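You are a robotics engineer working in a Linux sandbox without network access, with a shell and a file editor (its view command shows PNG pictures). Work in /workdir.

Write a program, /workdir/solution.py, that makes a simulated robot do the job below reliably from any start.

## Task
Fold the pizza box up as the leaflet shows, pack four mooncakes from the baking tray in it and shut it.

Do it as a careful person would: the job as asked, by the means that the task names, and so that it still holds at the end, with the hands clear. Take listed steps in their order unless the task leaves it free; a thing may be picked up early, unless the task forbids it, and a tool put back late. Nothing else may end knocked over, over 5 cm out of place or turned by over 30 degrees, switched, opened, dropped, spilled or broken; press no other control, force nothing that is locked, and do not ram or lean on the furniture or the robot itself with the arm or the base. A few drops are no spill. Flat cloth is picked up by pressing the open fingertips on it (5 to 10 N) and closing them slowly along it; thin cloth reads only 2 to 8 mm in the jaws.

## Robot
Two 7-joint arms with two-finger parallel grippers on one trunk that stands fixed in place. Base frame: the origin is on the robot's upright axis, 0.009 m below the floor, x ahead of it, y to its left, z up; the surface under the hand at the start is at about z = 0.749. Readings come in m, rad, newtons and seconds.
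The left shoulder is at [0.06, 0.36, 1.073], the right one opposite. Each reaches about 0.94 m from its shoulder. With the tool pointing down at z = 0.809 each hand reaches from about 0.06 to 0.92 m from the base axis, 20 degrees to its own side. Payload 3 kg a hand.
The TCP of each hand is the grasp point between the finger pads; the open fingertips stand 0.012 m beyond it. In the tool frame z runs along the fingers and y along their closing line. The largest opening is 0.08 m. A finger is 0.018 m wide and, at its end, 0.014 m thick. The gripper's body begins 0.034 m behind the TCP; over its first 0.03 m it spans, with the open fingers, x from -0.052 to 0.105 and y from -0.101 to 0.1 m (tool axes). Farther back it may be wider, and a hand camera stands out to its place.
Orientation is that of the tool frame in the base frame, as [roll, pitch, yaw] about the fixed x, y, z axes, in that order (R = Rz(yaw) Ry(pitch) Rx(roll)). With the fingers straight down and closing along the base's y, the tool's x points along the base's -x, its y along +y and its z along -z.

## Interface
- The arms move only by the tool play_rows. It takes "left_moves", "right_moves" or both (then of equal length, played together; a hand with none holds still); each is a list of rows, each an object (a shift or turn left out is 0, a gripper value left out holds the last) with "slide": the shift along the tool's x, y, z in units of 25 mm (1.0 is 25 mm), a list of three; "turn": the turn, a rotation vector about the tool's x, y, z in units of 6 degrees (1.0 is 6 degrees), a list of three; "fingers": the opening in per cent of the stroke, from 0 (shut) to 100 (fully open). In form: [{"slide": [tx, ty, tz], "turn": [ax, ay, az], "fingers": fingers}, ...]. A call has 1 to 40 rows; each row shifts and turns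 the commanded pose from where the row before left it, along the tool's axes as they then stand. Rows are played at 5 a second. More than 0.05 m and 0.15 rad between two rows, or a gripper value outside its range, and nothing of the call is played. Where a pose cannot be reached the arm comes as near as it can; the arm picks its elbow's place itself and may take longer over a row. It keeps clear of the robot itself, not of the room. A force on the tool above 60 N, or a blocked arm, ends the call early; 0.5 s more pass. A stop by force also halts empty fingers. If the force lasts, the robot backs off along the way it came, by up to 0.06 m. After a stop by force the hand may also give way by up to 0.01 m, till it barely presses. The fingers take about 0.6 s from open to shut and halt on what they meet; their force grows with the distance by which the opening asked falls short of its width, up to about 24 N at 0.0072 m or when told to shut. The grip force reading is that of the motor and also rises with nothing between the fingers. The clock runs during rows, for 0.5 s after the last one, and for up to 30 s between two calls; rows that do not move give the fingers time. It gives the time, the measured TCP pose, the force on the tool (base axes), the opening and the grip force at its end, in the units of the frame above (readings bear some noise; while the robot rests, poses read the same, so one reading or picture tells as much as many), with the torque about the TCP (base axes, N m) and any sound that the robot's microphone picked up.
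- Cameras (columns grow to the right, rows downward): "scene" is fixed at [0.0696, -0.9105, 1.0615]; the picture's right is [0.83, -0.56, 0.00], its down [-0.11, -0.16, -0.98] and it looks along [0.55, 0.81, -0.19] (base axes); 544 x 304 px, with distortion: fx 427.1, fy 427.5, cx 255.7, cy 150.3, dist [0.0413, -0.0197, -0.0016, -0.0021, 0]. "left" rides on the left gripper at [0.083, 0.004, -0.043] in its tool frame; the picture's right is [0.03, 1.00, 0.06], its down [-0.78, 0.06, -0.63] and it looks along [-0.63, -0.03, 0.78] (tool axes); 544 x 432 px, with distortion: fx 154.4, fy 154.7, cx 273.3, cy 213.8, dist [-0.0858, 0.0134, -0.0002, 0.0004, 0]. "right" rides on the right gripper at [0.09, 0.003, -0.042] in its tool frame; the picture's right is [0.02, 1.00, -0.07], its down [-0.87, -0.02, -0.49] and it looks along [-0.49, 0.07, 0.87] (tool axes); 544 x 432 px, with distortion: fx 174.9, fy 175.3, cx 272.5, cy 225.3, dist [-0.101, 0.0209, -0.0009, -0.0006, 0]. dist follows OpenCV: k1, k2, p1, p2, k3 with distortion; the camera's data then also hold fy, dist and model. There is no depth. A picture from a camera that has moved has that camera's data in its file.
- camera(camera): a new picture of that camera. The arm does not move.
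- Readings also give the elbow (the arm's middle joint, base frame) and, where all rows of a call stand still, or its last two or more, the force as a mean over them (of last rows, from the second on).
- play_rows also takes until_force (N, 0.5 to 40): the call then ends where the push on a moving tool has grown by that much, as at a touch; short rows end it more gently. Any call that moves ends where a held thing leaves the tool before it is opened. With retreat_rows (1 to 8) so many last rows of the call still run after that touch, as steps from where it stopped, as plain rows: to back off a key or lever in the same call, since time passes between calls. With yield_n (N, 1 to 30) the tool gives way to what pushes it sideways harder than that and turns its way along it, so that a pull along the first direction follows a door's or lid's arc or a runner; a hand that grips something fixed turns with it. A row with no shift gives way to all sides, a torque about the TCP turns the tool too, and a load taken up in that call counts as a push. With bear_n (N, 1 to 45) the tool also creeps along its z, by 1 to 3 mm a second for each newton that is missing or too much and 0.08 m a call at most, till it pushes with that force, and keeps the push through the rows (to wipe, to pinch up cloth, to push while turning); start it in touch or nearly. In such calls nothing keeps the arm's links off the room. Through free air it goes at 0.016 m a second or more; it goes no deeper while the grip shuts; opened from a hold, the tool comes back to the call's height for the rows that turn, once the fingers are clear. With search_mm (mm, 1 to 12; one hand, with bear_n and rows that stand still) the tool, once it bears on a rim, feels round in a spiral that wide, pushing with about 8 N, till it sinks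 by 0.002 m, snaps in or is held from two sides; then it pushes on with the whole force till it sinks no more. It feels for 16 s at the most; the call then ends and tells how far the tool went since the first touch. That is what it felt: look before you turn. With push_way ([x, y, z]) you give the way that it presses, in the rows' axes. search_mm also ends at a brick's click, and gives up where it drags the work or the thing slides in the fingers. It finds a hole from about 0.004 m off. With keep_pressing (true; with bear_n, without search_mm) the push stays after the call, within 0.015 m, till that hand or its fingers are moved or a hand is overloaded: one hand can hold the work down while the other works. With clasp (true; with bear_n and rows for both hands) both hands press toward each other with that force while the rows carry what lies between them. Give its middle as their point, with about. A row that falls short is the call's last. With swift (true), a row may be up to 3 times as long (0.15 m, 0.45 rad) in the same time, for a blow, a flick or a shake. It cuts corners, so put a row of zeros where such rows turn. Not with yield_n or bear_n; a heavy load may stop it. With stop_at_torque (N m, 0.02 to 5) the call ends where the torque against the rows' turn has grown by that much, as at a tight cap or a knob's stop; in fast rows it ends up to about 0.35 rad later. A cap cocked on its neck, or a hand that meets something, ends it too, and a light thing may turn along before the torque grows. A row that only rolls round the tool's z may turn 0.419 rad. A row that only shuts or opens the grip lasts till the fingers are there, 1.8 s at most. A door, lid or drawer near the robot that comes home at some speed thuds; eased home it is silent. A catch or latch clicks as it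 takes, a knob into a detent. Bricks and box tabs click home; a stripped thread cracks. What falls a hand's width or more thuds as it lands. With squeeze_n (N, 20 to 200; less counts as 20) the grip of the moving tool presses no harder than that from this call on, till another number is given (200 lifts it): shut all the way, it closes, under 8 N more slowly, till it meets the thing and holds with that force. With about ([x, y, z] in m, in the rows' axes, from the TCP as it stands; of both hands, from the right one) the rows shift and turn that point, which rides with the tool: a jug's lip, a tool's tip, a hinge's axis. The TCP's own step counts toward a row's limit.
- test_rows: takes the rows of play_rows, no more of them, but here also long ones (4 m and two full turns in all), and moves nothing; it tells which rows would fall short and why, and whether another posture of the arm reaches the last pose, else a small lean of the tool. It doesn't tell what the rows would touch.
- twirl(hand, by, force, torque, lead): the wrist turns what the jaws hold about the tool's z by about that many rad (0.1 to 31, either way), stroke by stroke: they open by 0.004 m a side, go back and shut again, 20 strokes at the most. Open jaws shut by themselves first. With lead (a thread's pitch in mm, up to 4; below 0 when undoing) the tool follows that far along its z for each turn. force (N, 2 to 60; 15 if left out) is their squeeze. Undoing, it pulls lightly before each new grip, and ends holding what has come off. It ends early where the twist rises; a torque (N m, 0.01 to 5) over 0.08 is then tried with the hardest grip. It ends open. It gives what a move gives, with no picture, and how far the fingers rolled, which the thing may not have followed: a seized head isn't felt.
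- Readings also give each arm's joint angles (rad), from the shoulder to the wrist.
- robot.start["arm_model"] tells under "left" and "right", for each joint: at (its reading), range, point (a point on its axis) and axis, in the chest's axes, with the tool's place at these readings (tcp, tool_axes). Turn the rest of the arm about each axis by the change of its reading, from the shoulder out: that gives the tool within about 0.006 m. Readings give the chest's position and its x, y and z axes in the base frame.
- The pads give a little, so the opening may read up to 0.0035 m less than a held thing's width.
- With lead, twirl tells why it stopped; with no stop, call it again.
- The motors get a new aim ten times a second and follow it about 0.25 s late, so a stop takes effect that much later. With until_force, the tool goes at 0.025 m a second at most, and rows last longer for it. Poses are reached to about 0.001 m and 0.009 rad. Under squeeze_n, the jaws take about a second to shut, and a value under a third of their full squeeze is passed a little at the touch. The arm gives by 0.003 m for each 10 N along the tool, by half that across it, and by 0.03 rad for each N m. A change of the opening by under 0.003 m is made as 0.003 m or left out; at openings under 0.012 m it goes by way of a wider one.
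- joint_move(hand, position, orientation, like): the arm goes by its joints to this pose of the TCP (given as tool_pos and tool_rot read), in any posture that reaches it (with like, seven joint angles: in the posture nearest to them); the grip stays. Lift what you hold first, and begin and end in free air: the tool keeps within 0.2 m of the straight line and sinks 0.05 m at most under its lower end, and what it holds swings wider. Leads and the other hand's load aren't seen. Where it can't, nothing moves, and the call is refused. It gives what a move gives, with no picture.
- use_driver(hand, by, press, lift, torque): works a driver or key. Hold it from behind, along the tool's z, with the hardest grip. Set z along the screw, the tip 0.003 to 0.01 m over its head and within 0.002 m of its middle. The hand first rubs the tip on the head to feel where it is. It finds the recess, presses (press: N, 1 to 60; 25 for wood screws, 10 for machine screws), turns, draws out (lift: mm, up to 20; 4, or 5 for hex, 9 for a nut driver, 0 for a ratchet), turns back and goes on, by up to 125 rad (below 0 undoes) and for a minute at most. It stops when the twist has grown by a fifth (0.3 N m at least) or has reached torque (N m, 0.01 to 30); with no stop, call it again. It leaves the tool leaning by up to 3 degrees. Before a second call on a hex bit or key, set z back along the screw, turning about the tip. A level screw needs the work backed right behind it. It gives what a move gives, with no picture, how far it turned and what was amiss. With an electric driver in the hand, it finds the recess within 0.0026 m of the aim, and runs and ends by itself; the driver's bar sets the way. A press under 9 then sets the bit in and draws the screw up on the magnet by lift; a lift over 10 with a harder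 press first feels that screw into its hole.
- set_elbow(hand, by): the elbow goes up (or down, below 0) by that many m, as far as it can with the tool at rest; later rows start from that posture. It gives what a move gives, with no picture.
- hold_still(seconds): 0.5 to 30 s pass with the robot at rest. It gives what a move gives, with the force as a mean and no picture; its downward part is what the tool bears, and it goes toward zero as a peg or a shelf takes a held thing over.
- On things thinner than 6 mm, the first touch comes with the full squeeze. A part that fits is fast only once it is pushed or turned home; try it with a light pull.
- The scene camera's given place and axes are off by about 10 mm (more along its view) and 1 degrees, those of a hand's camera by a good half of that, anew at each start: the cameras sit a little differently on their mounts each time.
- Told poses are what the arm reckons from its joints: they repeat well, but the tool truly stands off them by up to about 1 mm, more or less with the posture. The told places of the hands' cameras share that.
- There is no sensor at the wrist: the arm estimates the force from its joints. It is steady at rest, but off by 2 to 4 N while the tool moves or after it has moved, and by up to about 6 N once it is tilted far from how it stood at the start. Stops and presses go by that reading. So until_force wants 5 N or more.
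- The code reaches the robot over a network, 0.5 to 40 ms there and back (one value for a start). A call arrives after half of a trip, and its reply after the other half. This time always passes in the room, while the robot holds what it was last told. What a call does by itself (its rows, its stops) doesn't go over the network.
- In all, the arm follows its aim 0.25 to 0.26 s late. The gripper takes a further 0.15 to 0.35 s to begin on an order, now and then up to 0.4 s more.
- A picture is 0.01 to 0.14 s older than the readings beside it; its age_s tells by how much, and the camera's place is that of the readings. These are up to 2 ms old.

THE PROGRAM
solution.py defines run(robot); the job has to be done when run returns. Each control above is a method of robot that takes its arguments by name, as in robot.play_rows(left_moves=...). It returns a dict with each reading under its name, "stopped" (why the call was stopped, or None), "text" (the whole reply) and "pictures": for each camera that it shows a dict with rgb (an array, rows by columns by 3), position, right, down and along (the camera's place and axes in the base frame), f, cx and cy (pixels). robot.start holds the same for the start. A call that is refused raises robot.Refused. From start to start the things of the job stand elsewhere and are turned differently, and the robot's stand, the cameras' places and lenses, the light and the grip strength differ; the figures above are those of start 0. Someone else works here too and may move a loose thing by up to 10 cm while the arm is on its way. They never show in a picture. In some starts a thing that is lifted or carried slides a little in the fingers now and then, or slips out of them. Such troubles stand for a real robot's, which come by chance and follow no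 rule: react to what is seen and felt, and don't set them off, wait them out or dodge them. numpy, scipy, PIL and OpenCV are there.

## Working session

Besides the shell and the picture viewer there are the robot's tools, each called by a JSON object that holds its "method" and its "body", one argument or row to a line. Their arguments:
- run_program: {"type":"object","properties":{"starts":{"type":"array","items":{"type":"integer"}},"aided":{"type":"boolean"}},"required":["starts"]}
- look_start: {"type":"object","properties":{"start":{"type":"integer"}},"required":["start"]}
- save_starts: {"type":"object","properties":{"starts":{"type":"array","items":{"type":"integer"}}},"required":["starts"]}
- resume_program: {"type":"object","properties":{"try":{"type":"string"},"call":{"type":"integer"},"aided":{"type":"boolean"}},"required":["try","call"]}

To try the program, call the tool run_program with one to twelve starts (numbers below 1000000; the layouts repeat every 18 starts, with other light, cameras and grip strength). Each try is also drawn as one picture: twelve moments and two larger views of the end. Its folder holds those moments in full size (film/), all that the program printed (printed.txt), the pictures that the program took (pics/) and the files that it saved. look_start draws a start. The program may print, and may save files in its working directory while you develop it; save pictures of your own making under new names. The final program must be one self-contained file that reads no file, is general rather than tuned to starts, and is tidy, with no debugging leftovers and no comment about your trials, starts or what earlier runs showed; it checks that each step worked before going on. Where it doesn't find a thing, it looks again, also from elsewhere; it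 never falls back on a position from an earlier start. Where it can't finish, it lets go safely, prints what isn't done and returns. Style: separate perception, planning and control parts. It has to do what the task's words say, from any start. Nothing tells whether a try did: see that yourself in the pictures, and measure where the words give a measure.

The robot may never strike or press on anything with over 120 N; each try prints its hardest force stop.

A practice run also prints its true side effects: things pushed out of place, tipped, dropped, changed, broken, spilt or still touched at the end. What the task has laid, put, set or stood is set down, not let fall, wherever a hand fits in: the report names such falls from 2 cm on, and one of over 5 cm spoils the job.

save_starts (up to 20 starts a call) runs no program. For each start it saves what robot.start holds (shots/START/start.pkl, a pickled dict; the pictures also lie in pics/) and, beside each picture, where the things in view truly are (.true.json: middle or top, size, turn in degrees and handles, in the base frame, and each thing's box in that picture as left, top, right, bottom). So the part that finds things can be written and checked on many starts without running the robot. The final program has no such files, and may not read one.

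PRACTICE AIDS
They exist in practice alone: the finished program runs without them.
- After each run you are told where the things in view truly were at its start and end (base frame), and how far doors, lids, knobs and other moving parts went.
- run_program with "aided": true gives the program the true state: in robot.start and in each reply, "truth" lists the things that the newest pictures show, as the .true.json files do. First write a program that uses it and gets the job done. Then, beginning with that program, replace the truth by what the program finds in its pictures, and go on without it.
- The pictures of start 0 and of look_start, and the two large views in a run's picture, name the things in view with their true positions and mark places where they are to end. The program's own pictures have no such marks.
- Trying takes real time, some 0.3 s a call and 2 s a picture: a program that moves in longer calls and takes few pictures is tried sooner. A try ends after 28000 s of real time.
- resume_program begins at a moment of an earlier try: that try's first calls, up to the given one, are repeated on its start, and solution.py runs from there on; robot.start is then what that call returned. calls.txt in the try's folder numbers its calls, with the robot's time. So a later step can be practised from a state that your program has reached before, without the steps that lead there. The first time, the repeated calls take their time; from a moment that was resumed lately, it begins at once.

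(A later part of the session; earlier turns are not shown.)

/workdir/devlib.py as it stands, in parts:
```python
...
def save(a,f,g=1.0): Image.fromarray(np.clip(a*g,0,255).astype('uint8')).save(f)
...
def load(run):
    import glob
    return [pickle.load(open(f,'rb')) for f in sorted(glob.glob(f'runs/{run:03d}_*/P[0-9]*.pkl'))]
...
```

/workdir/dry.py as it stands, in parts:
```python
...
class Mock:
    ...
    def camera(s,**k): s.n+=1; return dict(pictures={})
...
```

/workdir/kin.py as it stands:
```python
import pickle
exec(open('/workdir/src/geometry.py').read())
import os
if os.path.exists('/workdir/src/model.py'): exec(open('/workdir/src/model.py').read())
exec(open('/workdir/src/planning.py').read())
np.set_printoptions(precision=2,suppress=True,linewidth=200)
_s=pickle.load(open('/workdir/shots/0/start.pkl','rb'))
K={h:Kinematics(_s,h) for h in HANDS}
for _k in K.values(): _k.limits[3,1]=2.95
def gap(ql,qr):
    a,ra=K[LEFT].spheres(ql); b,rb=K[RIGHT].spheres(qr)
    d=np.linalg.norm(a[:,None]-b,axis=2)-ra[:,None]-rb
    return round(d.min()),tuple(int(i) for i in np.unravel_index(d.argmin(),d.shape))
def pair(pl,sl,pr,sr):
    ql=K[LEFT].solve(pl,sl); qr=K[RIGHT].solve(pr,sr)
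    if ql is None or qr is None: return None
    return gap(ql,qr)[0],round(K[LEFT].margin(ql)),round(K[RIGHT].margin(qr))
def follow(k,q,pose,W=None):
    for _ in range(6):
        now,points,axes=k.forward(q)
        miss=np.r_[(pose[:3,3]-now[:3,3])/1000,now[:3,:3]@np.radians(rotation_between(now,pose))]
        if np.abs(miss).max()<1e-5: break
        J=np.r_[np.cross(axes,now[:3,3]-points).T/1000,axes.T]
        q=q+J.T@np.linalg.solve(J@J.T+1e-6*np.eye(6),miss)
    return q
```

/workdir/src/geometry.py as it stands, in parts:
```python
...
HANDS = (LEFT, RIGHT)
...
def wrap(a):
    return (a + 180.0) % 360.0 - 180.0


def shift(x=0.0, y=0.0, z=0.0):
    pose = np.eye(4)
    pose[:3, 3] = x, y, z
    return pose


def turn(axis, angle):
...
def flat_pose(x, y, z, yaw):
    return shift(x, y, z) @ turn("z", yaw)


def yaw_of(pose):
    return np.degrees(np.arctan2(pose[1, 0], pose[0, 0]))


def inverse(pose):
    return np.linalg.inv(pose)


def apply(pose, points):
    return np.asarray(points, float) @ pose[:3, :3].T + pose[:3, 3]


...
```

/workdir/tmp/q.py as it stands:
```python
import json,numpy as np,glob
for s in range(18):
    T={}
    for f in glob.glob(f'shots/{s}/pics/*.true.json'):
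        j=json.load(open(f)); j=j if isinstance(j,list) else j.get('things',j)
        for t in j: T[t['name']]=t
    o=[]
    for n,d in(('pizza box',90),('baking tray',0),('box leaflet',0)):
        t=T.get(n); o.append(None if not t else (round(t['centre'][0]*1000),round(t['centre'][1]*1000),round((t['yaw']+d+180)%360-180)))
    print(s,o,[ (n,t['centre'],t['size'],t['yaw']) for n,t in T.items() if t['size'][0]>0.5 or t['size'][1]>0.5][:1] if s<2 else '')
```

```bash
cd /workdir && sed -i 's/^    print(s,o,.*/    print(s,o, sorted(k for k in T if not k.startswith("pizza")) if s<1 else "")/' tmp/q.py; ./q tmp/q.py; cat > tmp/q2.py <<'E'
from devlib import *
ims=[]
for s in (0,2,4,5,8,13):
    st=pickle.load(open(f'shots/{s}/start.pkl','rb'))
    for c in('left','right'): ims.append(cv2.resize(st['pictures'][c]['rgb'][::-1,::-1],None,fx=.6,fy=.6,interpolation=cv2.INTER_AREA))
save(np.vstack([np.hstack(ims[i:i+4]) for i in range(0,12,4)]),'tmp/a.png',1.3)
for s in range(18):
    st=pickle.load(open(f'shots/{s}/start.pkl','rb')); print(s,[round(st['pictures'][c]['f']) for c in ('left','right','scene')],np.round(st['left_tool_pos'],2),np.round(st['right_tool_pos'],2),np.round(st['pictures']['scene']['position'],2))
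E
./q tmp/q2.py
```

```text
0 [(562, -139, -69), None, (809, -42, -80)] ['box leaflet', 'mooncake']
1 [(492, -52, -70), (484, 346, -116), (793, 57, -76)] 
2 [(503, -211, -106), (632, 104, -142), None] 
3 [(547, -152, -84), (497, 395, -41), None] 
4 [(556, -194, -154), (611, 132, -15), (837, -278, -100)] 
5 [(557, 0, -89), (580, 363, -120), None] 
6 [(532, -189, -137), None, None] 
7 [(535, -112, -95), (584, 269, 56), None] 
8 [(532, -240, -99), (671, 106, -138), None] 
9 [(528, -246, -66), (493, 169, -137), (820, -121, -82)] 
10 [(597, -179, -95), None, None] 
11 [(610, -244, -98), (623, 182, 158), None] 
12 [(549, -170, -69), (632, 159, 164), None] 
13 [(489, -173, -96), None, (848, -337, -111)] 
14 [(641, -210, -121), (589, 157, -106), None] 
15 [(459, -280, -103), None, None] 
16 [(491, -81, -99), (586, 260, 59), None] 
17 [(475, -211, -112), (529, 162, -66), None] 
0 [154, 175, 427] [0.58 0.27 1.07] [ 0.64 -0.18  1.02] [ 0.07 -0.91  1.06]
1 [181, 206, 419] [0.43 0.37 1.03] [0.56 0.02 1.01] [ 0.07 -0.77  1.15]
2 [194, 169, 419] [0.61 0.28 1.03] [ 0.46 -0.24  1.03] [ 0.05 -1.19  1.39]
3 [190, 173, 356] [0.49 0.41 1.07] [ 0.48 -0.07  1.02] [ 0.33 -0.9   1.23]
4 [183, 278, 330] [0.55 0.24 0.97] [ 0.63 -0.2   1.02] [ 0.23 -0.83  1.23]
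5 [175, 190, 423] [0.5  0.45 1.07] [ 0.49 -0.01  1.07] [0.06 1.16 1.18]
6 [186, 177, 350] [0.6  0.32 1.01] [ 0.53 -0.24  0.97] [-0.01 -0.77  1.19]
7 [189, 172, 352] [0.53 0.42 1.06] [ 0.53 -0.16  1.05] [ 0.42 -0.87  1.23]
8 [182, 166, 386] [0.61 0.15 1.03] [ 0.5  -0.28  1.05] [ 0.01 -0.82  1.26]
9 [269, 182, 402] [0.53 0.25 1.04] [ 0.56 -0.19  1.05] [-0.07 -1.26  1.37]
10 [199, 202, 415] [0.53 0.22 1.07] [ 0.53 -0.23  1.  ] [0.23 1.03 1.23]
11 [182, 159, 410] [0.51 0.17 0.99] [ 0.55 -0.21  1.02] [0.61 0.78 1.06]
12 [183, 185, 427] [0.54 0.2  1.02] [ 0.51 -0.25  0.98] [ 0.01 -0.74  1.22]
13 [172, 188, 402] [0.52 0.22 1.07] [ 0.58 -0.27  0.99] [0.64 0.69 1.22]
14 [172, 175, 391] [0.51 0.18 0.99] [ 0.64 -0.26  1.  ] [ 0.01 -0.79  1.18]
15 [207, 296, 423] [0.62 0.13 1.04] [ 0.47 -0.29  0.97] [ 0.07 -1.32  1.38]
16 [146, 195, 415] [0.55 0.43 1.07] [ 0.48 -0.08  1.07] [0.22 0.77 1.28]
17 [187, 165, 342] [0.52 0.22 0.98] [ 0.56 -0.23  1.05] [-0.02 -0.82  1.19]
```

View /workdir/tmp/a.png

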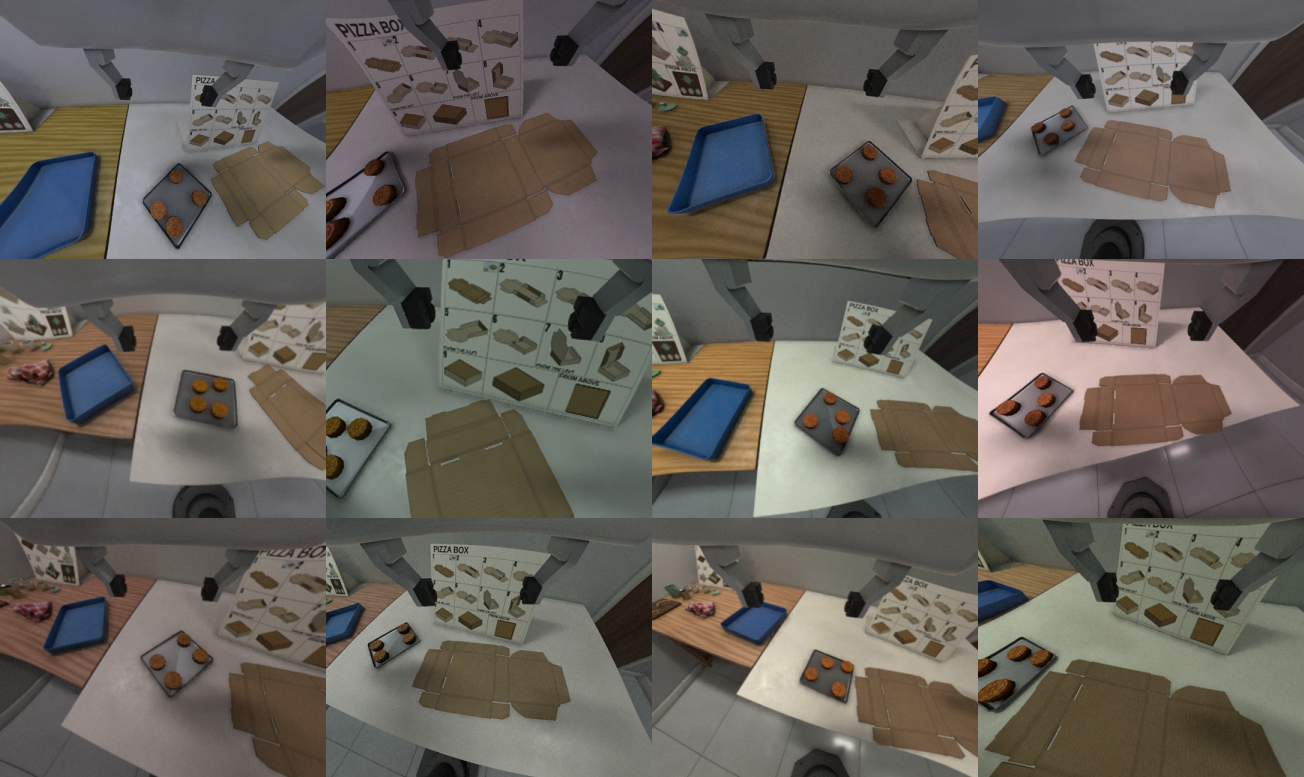

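```bash
cd /workdir && cat > src/model.py <<'E'
# ---------------------------------------------------------------------------
# The box.  Its frame lies on the table under the middle of its floor, with
# x toward the lid and y away from the robot.
# ---------------------------------------------------------------------------

CARD = 3.0
SKIN = CARD / 2
HALF_LENGTH, HALF_WIDTH, WALL = 86.6, 81.6, 48.0
EAR_ROOT, WALL_TOP = 83.2, 6.9
LID_ROOT = HALF_LENGTH + WALL
LID_LENGTH, LID_HALF_WIDTH = 163.9, 77.0
LID_END = LID_ROOT + LID_LENGTH
FAR, NEAR = 1, -1
SIDE_NAME = {FAR: "far", NEAR: "near"}


def strip(x0, half0, x1, half1):
    return [(x0, half0), (x1, half1), (x1, -half1), (x0, -half0)]


def cut_panels():
    """name: (parent, a point of the crease, bearing across the crease, outline on the flat blank)."""
    inner = -LID_ROOT - WALL_TOP
    panels = {
        "floor": (None, (0, 0), 0, strip(-HALF_LENGTH, HALF_WIDTH, HALF_LENGTH, HALF_WIDTH)),
        "front": ("floor", (-HALF_LENGTH, 0), 180, strip(-HALF_LENGTH, 82, -LID_ROOT, 82)),
        "top": ("front", (-LID_ROOT, 0), 180, strip(-LID_ROOT, 79, inner, 79)),
        "inner": ("top", (inner, 0), 180, strip(inner, 78, -188, 76)),
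        "back": ("floor", (HALF_LENGTH, 0), 0, strip(HALF_LENGTH, 82, LID_ROOT, 82)),
        "lid": ("back", (LID_ROOT, 0), 0, strip(LID_ROOT, LID_HALF_WIDTH, LID_END, LID_HALF_WIDTH)),
        "flap": ("lid", (LID_END, 0), 0, strip(LID_END, 72, 339, 61)),
    }
    for side, name in SIDE_NAME.items():
        for part, parent, point, bearing, outline in (
                ("side", "floor", (0, HALF_WIDTH), 90,
                 [(-EAR_ROOT, HALF_WIDTH), (-EAR_ROOT, 129.6), (EAR_ROOT, 129.6), (EAR_ROOT, HALF_WIDTH)]),
                ("front ear", name + " side", (-EAR_ROOT, 0), 180,
                 [(-EAR_ROOT, 84.5), (-143.5, 84.5), (-143.5, 118), (-125, 128), (-EAR_ROOT, 128)]),
                ("back ear", name + " side", (EAR_ROOT, 0), 0,
                 [(EAR_ROOT, 84.5), (138.8, 84.5), (138.8, 118), (120, 128), (EAR_ROOT, 128)]),
                ("tab", "inner", (-188, 0), 180, [(-188, 29), (-190.5, 29), (-190.5, 61), (-188, 61)]),
                ("wing", "lid", (0, LID_HALF_WIDTH), 90,
                 [(140, LID_HALF_WIDTH), (152, 97), (185, 118), (278, 118), (292.7, LID_HALF_WIDTH)])):
            panels[name + " " + part] = (parent, (point[0], side * point[1]), side * bearing,
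                                         [(x, side * y) for x, y in outline])
    return panels


PANELS = cut_panels()
FLAT = {}
WALLED = {"front": 89.5, "top": 81.0, "inner": 98.5,
          **{name + " " + part: 90.0 for name in SIDE_NAME.values() for part in ("side", "front ear", "back ear")}}


def fold(angles):
    """Where the folds {panel: angle} carry each panel of the flat blank."""
    poses = {None: np.eye(4)}
    for name, (parent, point, bearing, _) in PANELS.items():
        crease = flat_pose(*point, SKIN, bearing)
        poses[name] = poses[parent] @ crease @ turn("y", -angles.get(name, 0.0)) @ inverse(crease)
    return poses


def outline_of(name, z):
    return np.array([(x, y, z) for x, y in PANELS[name][3]], float)
E
cat > src/perception.py <<'E'
# ---------------------------------------------------------------------------
# Perception
# ---------------------------------------------------------------------------


def nudge(pose, change):
    """`pose` shifted and turned in its own axes by six small numbers."""
    step = shift(*change[:3])
    step[:3, :3] = Rotation.from_rotvec(np.radians(change[3:])).as_matrix()
    return pose @ step


def sample(image, pixels):
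    pixels = np.asarray(pixels, np.float32)
    return cv2.remap(image, pixels[..., 0], pixels[..., 1], cv2.INTER_LINEAR, borderMode=cv2.BORDER_REPLICATE)


class View:
    """One picture of a hand's camera."""

    def __init__(self, hand, picture, tool_pose, opening, mounts):
        self.hand = hand
        self.mounts = mounts
        self.told = shift(*np.multiply(picture["position"], 1000.0))
        self.told[:3, :3] = np.transpose([picture["right"], picture["down"], picture["along"]])
        self.focal = np.array([picture["f"], picture.get("fy", picture["f"])])
        self.centre = np.array([picture["cx"], picture["cy"]])
        self.lens = picture.get("dist", np.zeros(5))
        rgb = picture["rgb"].astype(np.float32)
        self.clear = self._beside_hand(tool_pose, opening, rgb.shape[:2])
        self.rgb = rgb / self._white(rgb)
        smooth = cv2.GaussianBlur(self.rgb, (0, 0), 1.0) + 0.03
        self.grey = self.rgb.mean(axis=2)
        self.warmth = np.log(smooth[..., 0] / smooth[..., 2])

    @property
    def pose(self):
        return nudge(self.told, self.mounts[self.hand])

    def _white(self, rgb):
        """Colour of the commonest bright and nearly grey surface."""
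        colours = cv2.blur(rgb, (5, 5))[self.clear > 0][::7] + 1.0
        tint = np.log(colours[:, 0] / colours[:, 2])
        counts, bins = np.histogram(tint, np.arange(-0.4, 0.42, 0.02), weights=colours.min(axis=1) ** 3)
        peak = bins[ndimage.gaussian_filter1d(counts, 1.0).argmax()] + 0.01
        return np.median(colours[np.abs(tint - peak) < 0.04], axis=0)

    def _beside_hand(self, tool_pose, opening, shape):
        """1 where the picture is not hidden by the camera's own hand."""
        clear = np.zeros(shape, np.uint8)
        clear[2:-2, 2:-2] = 1
        parts = [[(x, side * (opening / 2 + y), z) for z, half, thick in ((14, 11, 16), (-5, 12, 17), (-34, 14, 32))
                  for x in (-half, half) for y in (-2, thick)] for side in (1, -1)]
        parts += [[(x, y + dy, -33) for x in (-32, 32) for dy in (0, 20)] for y in range(-100, 100, 20)]
        for part in parts:
            corners = self.project(apply(tool_pose, part))[0]
            cv2.fillConvexPoly(clear, cv2.convexHull(corners.astype(np.int32)), 0)
        return clear.astype(np.float32)

    def project(self, points):
        """Pixels of base-frame points, and whether the lens model holds for them."""
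        local = apply(inverse(self.pose), points)
        x, y = np.moveaxis(local[..., :2] / np.maximum(local[..., 2:], 1.0), -1, 0)
        k1, k2, p1, p2, k3 = self.lens
        r2 = np.minimum(x * x + y * y, 6.0)
        radial = 1 + r2 * (k1 + r2 * (k2 + r2 * k3))
        bent = np.stack([x * radial + 2 * p1 * x * y + p2 * (r2 + 2 * x * x),
                         y * radial + 2 * p2 * x * y + p1 * (r2 + 2 * y * y)], axis=-1)
        return np.clip(bent, -20, 20) * self.focal + self.centre, (r2 < 6.0) & (local[..., 2] > 1.0)

    def read(self, image, points):
        """Values of `image` at a grid of base-frame points; NaN where they are not in view."""
        pixels, valid = self.project(points)
        return np.where(valid & (sample(self.clear, pixels) > 0.99), sample(image, pixels), np.nan)


class Plan:
    """A level grid over the work place, rows along x and columns along y."""

    def __init__(self, z, cell, low=(150.0, -900.0), high=(1050.0, 700.0)):
        self.low, self.cell = np.array(low), cell
        x, y = np.meshgrid(np.arange(low[0], high[0], cell), np.arange(low[1], high[1], cell), indexing="ij")
        self.points = np.dstack([x, y, np.full_like(x, z)])


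def mean_seen(layers):
    layers = np.array(layers)
    return (np.nansum(layers, axis=0) / np.maximum(np.isfinite(layers).sum(axis=0), 1)).astype(np.float32)


CARD_WARMTH = 0.25


def search_blank(views, table):
    """Rough frame of the flat blank, by its shape, and the share of that shape that matches."""
    plan = Plan(table + CARD, 5.0)
    card = mean_seen([np.sign(view.read(view.warmth, plan.points) - CARD_WARMTH) for view in views])
    best = (-1.0, None)
    for yaw in range(-180, 180, 3):
        shape = np.zeros((161, 161), np.uint8)
        for name in PANELS:
            corners = apply(turn("z", yaw), outline_of(name, 0))[:, 1::-1] / plan.cell + 80
            cv2.fillPoly(shape, [np.round(corners * 16).astype(np.int32)], 1, shift=4)
        border = cv2.dilate(shape, cv2.getStructuringElement(cv2.MORPH_ELLIPSE, (15, 15))) - shape
        pattern = (shape / shape.sum() - border / border.sum()) / 2
        match = cv2.filter2D(card, -1, pattern, borderType=cv2.BORDER_CONSTANT)
        if match.max() > best[0]:
            x, y, _ = plan.points[np.unravel_index(match.argmax(), match.shape)]
            best = (match.max(), flat_pose(x, y, table, yaw))
    return best[::-1]
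E
cat >> kin.py <<'E'
exec(open('/workdir/src/perception.py').read())
def rpose(r,h):
    p=shift(*np.multiply(r[h+'_tool_pos'],1000.)); p[:3,:3]=Rotation.from_euler('xyz',r[h+'_tool_rot']).as_matrix(); return p
E
cat > tmp/q.py <<'E'
from kin import *
from devlib import save
import time,json,glob
ims=[]
for s in range(18):
    st=pickle.load(open(f'shots/{s}/start.pkl','rb')); M={h:np.zeros(6) for h in HANDS}
    V=[View(h,st['pictures'][h],rpose(st,h),80,M) for h in HANDS]; t=time.time()
    B,sc=search_blank(V,741)
    T={t['name']:t for f in glob.glob(f'shots/{s}/pics/*.true.json') for j in [json.load(open(f))] for t in (j if isinstance(j,list) else j['things'])}['pizza box']
    print(s,round(sc,2),B[:2,3]-np.array(T['centre'][:2])*1000,round(wrap(yaw_of(B)-T['yaw']-90)),round(time.time()-t,1),end=' | ')
    if s in(0,4,15,16):
        for v in V: ims.append(cv2.resize(np.dstack([v.warmth*250+60,v.grey*100,200-200*v.clear]),None,fx=.5,fy=.5))
save(np.vstack([np.hstack(ims[i:i+4]) for i in (0,4)]),'tmp/a.png')
E
./q tmp/q.py
```

```text
0 0.93 [ -2. -11.] 0 0.4 | 1 0.83 [-2.  2.] 1 0.4 | 2 0.85 [-3. 11.] 1 0.4 | 3 0.89 [ 13. -13.] 0 0.5 | 4 0.49 [-11.   4.] -2 0.4 | 5 0.88 [ -7. -10.] 2 0.4 | 6 0.64 [-2. -6.] -1 0.4 | 7 0.87 [ 0. -8.] 2 0.4 | 8 0.94 [3. 0.] 0 0.4 | 9 0.81 [ 2. -4.] -3 0.4 | 10 0.91 [-2. -1.] -1 0.4 | 11 0.59 [-10.   9.] 2 0.4 | 12 0.87 [-4.  5.] 0 0.4 | 13 0.8 [-4. -2.] 0 0.4 | 14 0.79 [-1.  0.] 1 0.4 | 15 0.57 [6. 5.] -2 0.4 | 16 0.9 [ 4. -9.] 0 0.4 | 17 0.78 [ 5. 11.] 1 0.4 | 
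```

View /workdir/tmp/a.png

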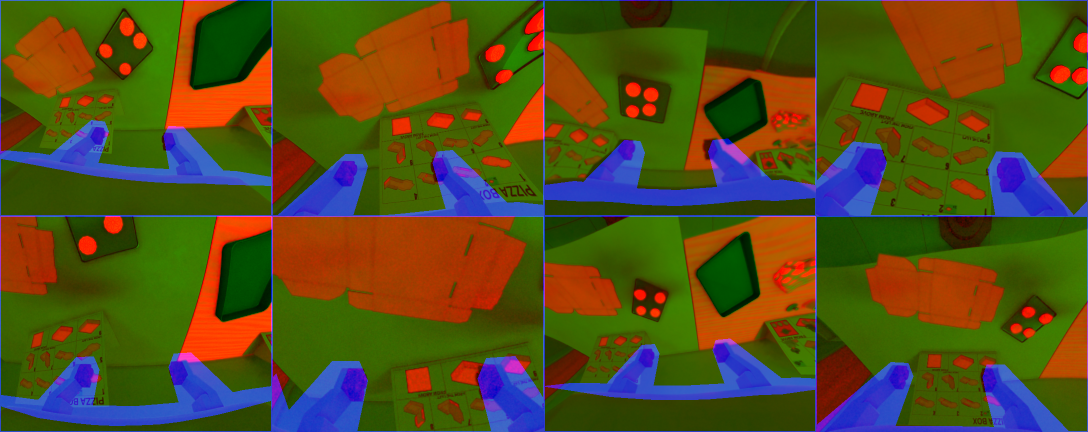

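```bash
cd /workdir; ls; ls src tmp | head -150; cat src/geometry.py src/model.py src/perception.py
```

```text
dev0.py
devlib.py
dry.py
kin.py
mk.py
pics
q
runs
shots
solution.py
src
start0
tmp
src:
control.py
dev.py
geometry.py
model.py
perception.py
planning.py

tmp:
a.png
b.png
e.py
e2.py
e3.py
q.py
q2.py
r0.png
scenes.png
steps.py
steps2.py
x.py
x054.py
import numpy as np
import cv2
from scipy import ndimage, optimize
from scipy.spatial.transform import Rotation

# ---------------------------------------------------------------------------
# Geometry.  Lengths are in mm, angles in degrees, poses are 4 x 4 matrices.
# ---------------------------------------------------------------------------

LEFT, RIGHT = "left", "right"
HANDS = (LEFT, RIGHT)


class Failed(Exception):
    """A step could not be done."""


def cos(a):
    return np.cos(np.radians(a))


def sin(a):
    return np.sin(np.radians(a))


def wrap(a):
    return (a + 180.0) % 360.0 - 180.0


def shift(x=0.0, y=0.0, z=0.0):
    pose = np.eye(4)
    pose[:3, 3] = x, y, z
    return pose


def turn(axis, angle):
    pose = np.eye(4)
    i, j = {"x": (1, 2), "y": (2, 0), "z": (0, 1)}[axis]
    pose[i, i] = pose[j, j] = cos(angle)
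    pose[j, i] = sin(angle)
    pose[i, j] = -pose[j, i]
    return pose


def flat_pose(x, y, z, yaw):
    return shift(x, y, z) @ turn("z", yaw)


def yaw_of(pose):
    return np.degrees(np.arctan2(pose[1, 0], pose[0, 0]))


def inverse(pose):
    return np.linalg.inv(pose)


def apply(pose, points):
    return np.asarray(points, float) @ pose[:3, :3].T + pose[:3, 3]


def rotation_between(a, b):
    """Rotation vector (degrees, in the axes of a) that leads from a to b."""
    return np.degrees(Rotation.from_matrix(a[:3, :3].T @ b[:3, :3]).as_rotvec())


def blend(a, b, share):
    pose = np.eye(4)
    pose[:3, :3] = a[:3, :3] @ Rotation.from_rotvec(np.radians(rotation_between(a, b)) * share).as_matrix()
    pose[:3, 3] = a[:3, 3] + share * (b[:3, 3] - a[:3, 3])
    return pose


TIP = (0.0, 0.0, 12.0)


def tool(point, camera, lean=0.0, towards=0.0, tip=TIP):
    """Pose of a downward tool whose point `tip` lies at `point`.

    `camera` is the bearing on which the hand's camera stands out; the wrist
    leans by `lean` on the bearing `towards`.
    """
    return (shift(*point) @ turn("z", towards) @ turn("y", lean) @ turn("z", camera - towards)
            @ turn("x", 180) @ shift(*(-np.asarray(tip, float))))
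# ---------------------------------------------------------------------------
# The box.  Its frame lies on the table under the middle of its floor, with
# x toward the lid and y away from the robot.
# ---------------------------------------------------------------------------

CARD = 3.0
SKIN = CARD / 2
HALF_LENGTH, HALF_WIDTH, WALL = 86.6, 81.6, 48.0
EAR_ROOT, WALL_TOP = 83.2, 6.9
LID_ROOT = HALF_LENGTH + WALL
LID_LENGTH, LID_HALF_WIDTH = 163.9, 77.0
LID_END = LID_ROOT + LID_LENGTH
FAR, NEAR = 1, -1
SIDE_NAME = {FAR: "far", NEAR: "near"}


def strip(x0, half0, x1, half1):
    return [(x0, half0), (x1, half1), (x1, -half1), (x0, -half0)]


def cut_panels():
    """name: (parent, a point of the crease, bearing across the crease, outline on the flat blank)."""
    inner = -LID_ROOT - WALL_TOP
    panels = {
        "floor": (None, (0, 0), 0, strip(-HALF_LENGTH, HALF_WIDTH, HALF_LENGTH, HALF_WIDTH)),
        "front": ("floor", (-HALF_LENGTH, 0), 180, strip(-HALF_LENGTH, 82, -LID_ROOT, 82)),
        "top": ("front", (-LID_ROOT, 0), 180, strip(-LID_ROOT, 79, inner, 79)),
        "inner": ("top", (inner, 0), 180, strip(inner, 78, -188, 76)),
        "back": ("floor", (HALF_LENGTH, 0), 0, strip(HALF_LENGTH, 82, LID_ROOT, 82)),
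        "lid": ("back", (LID_ROOT, 0), 0, strip(LID_ROOT, LID_HALF_WIDTH, LID_END, LID_HALF_WIDTH)),
        "flap": ("lid", (LID_END, 0), 0, strip(LID_END, 72, 339, 61)),
    }
    for side, name in SIDE_NAME.items():
        for part, parent, point, bearing, outline in (
                ("side", "floor", (0, HALF_WIDTH), 90,
                 [(-EAR_ROOT, HALF_WIDTH), (-EAR_ROOT, 129.6), (EAR_ROOT, 129.6), (EAR_ROOT, HALF_WIDTH)]),
                ("front ear", name + " side", (-EAR_ROOT, 0), 180,
                 [(-EAR_ROOT, 84.5), (-143.5, 84.5), (-143.5, 118), (-125, 128), (-EAR_ROOT, 128)]),
                ("back ear", name + " side", (EAR_ROOT, 0), 0,
                 [(EAR_ROOT, 84.5), (138.8, 84.5), (138.8, 118), (120, 128), (EAR_ROOT, 128)]),
                ("tab", "inner", (-188, 0), 180, [(-188, 29), (-190.5, 29), (-190.5, 61), (-188, 61)]),
                ("wing", "lid", (0, LID_HALF_WIDTH), 90,
                 [(140, LID_HALF_WIDTH), (152, 97), (185, 118), (278, 118), (292.7, LID_HALF_WIDTH)])):
            panels[name + " " + part] = (parent, (point[0], side * point[1]), side * bearing,
                                         [(x, side * y) for x, y in outline])
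    return panels


PANELS = cut_panels()
FLAT = {}
WALLED = {"front": 89.5, "top": 81.0, "inner": 98.5,
          **{name + " " + part: 90.0 for name in SIDE_NAME.values() for part in ("side", "front ear", "back ear")}}


def fold(angles):
    """Where the folds {panel: angle} carry each panel of the flat blank."""
    poses = {None: np.eye(4)}
    for name, (parent, point, bearing, _) in PANELS.items():
        crease = flat_pose(*point, SKIN, bearing)
        poses[name] = poses[parent] @ crease @ turn("y", -angles.get(name, 0.0)) @ inverse(crease)
    return poses


def outline_of(name, z):
    return np.array([(x, y, z) for x, y in PANELS[name][3]], float)
# ---------------------------------------------------------------------------
# Perception
# ---------------------------------------------------------------------------


def nudge(pose, change):
    """`pose` shifted and turned in its own axes by six small numbers."""
    step = shift(*change[:3])
    step[:3, :3] = Rotation.from_rotvec(np.radians(change[3:])).as_matrix()
    return pose @ step


def sample(image, pixels):
    pixels = np.asarray(pixels, np.float32)
    return cv2.remap(image, pixels[..., 0], pixels[..., 1], cv2.INTER_LINEAR, borderMode=cv2.BORDER_REPLICATE)


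class View:
    """One picture of a hand's camera."""

    def __init__(self, hand, picture, tool_pose, opening, mounts):
        self.hand = hand
        self.mounts = mounts
        self.told = shift(*np.multiply(picture["position"], 1000.0))
        self.told[:3, :3] = np.transpose([picture["right"], picture["down"], picture["along"]])
        self.focal = np.array([picture["f"], picture.get("fy", picture["f"])])
        self.centre = np.array([picture["cx"], picture["cy"]])
        self.lens = picture.get("dist", np.zeros(5))
        rgb = picture["rgb"].astype(np.float32)
        self.clear = self._beside_hand(tool_pose, opening, rgb.shape[:2])
        self.rgb = rgb / self._white(rgb)
        smooth = cv2.GaussianBlur(self.rgb, (0, 0), 1.0) + 0.03
        self.grey = self.rgb.mean(axis=2)
        self.warmth = np.log(smooth[..., 0] / smooth[..., 2])

    @property
    def pose(self):
        return nudge(self.told, self.mounts[self.hand])

    def _white(self, rgb):
        """Colour of the commonest bright and nearly grey surface."""
        colours = cv2.blur(rgb, (5, 5))[self.clear > 0][::7] + 1.0
        tint = np.log(colours[:, 0] / colours[:, 2])
        counts, bins = np.histogram(tint, np.arange(-0.4, 0.42, 0.02), weights=colours.min(axis=1) ** 3)
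        peak = bins[ndimage.gaussian_filter1d(counts, 1.0).argmax()] + 0.01
        return np.median(colours[np.abs(tint - peak) < 0.04], axis=0)

    def _beside_hand(self, tool_pose, opening, shape):
        """1 where the picture is not hidden by the camera's own hand."""
        clear = np.zeros(shape, np.uint8)
        clear[2:-2, 2:-2] = 1
        parts = [[(x, side * (opening / 2 + y), z) for z, half, thick in ((14, 11, 16), (-5, 12, 17), (-34, 14, 32))
                  for x in (-half, half) for y in (-2, thick)] for side in (1, -1)]
        parts += [[(x, y + dy, -33) for x in (-32, 32) for dy in (0, 20)] for y in range(-100, 100, 20)]
        for part in parts:
            corners = self.project(apply(tool_pose, part))[0]
            cv2.fillConvexPoly(clear, cv2.convexHull(corners.astype(np.int32)), 0)
        return clear.astype(np.float32)

    def project(self, points):
        """Pixels of base-frame points, and whether the lens model holds for them."""
        local = apply(inverse(self.pose), points)
        x, y = np.moveaxis(local[..., :2] / np.maximum(local[..., 2:], 1.0), -1, 0)
        k1, k2, p1, p2, k3 = self.lens
        r2 = np.minimum(x * x + y * y, 6.0)
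        radial = 1 + r2 * (k1 + r2 * (k2 + r2 * k3))
        bent = np.stack([x * radial + 2 * p1 * x * y + p2 * (r2 + 2 * x * x),
                         y * radial + 2 * p2 * x * y + p1 * (r2 + 2 * y * y)], axis=-1)
        return np.clip(bent, -20, 20) * self.focal + self.centre, (r2 < 6.0) & (local[..., 2] > 1.0)

    def read(self, image, points):
        """Values of `image` at a grid of base-frame points; NaN where they are not in view."""
        pixels, valid = self.project(points)
        return np.where(valid & (sample(self.clear, pixels) > 0.99), sample(image, pixels), np.nan)


class Plan:
    """A level grid over the work place, rows along x and columns along y."""

    def __init__(self, z, cell, low=(150.0, -900.0), high=(1050.0, 700.0)):
        self.low, self.cell = np.array(low), cell
        x, y = np.meshgrid(np.arange(low[0], high[0], cell), np.arange(low[1], high[1], cell), indexing="ij")
        self.points = np.dstack([x, y, np.full_like(x, z)])


def mean_seen(layers):
    layers = np.array(layers)
    return (np.nansum(layers, axis=0) / np.maximum(np.isfinite(layers).sum(axis=0), 1)).astype(np.float32)


CARD_WARMTH = 0.25


def search_blank(views, table):
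    """Rough frame of the flat blank, by its shape, and the share of that shape that matches."""
    plan = Plan(table + CARD, 5.0)
    card = mean_seen([np.sign(view.read(view.warmth, plan.points) - CARD_WARMTH) for view in views])
    best = (-1.0, None)
    for yaw in range(-180, 180, 3):
        shape = np.zeros((161, 161), np.uint8)
        for name in PANELS:
            corners = apply(turn("z", yaw), outline_of(name, 0))[:, 1::-1] / plan.cell + 80
            cv2.fillPoly(shape, [np.round(corners * 16).astype(np.int32)], 1, shift=4)
        border = cv2.dilate(shape, cv2.getStructuringElement(cv2.MORPH_ELLIPSE, (15, 15))) - shape
        pattern = (shape / shape.sum() - border / border.sum()) / 2
        match = cv2.filter2D(card, -1, pattern, borderType=cv2.BORDER_CONSTANT)
        if match.max() > best[0]:
            x, y, _ = plan.points[np.unravel_index(match.argmax(), match.shape)]
            best = (match.max(), flat_pose(x, y, table, yaw))
    return best[::-1]
```

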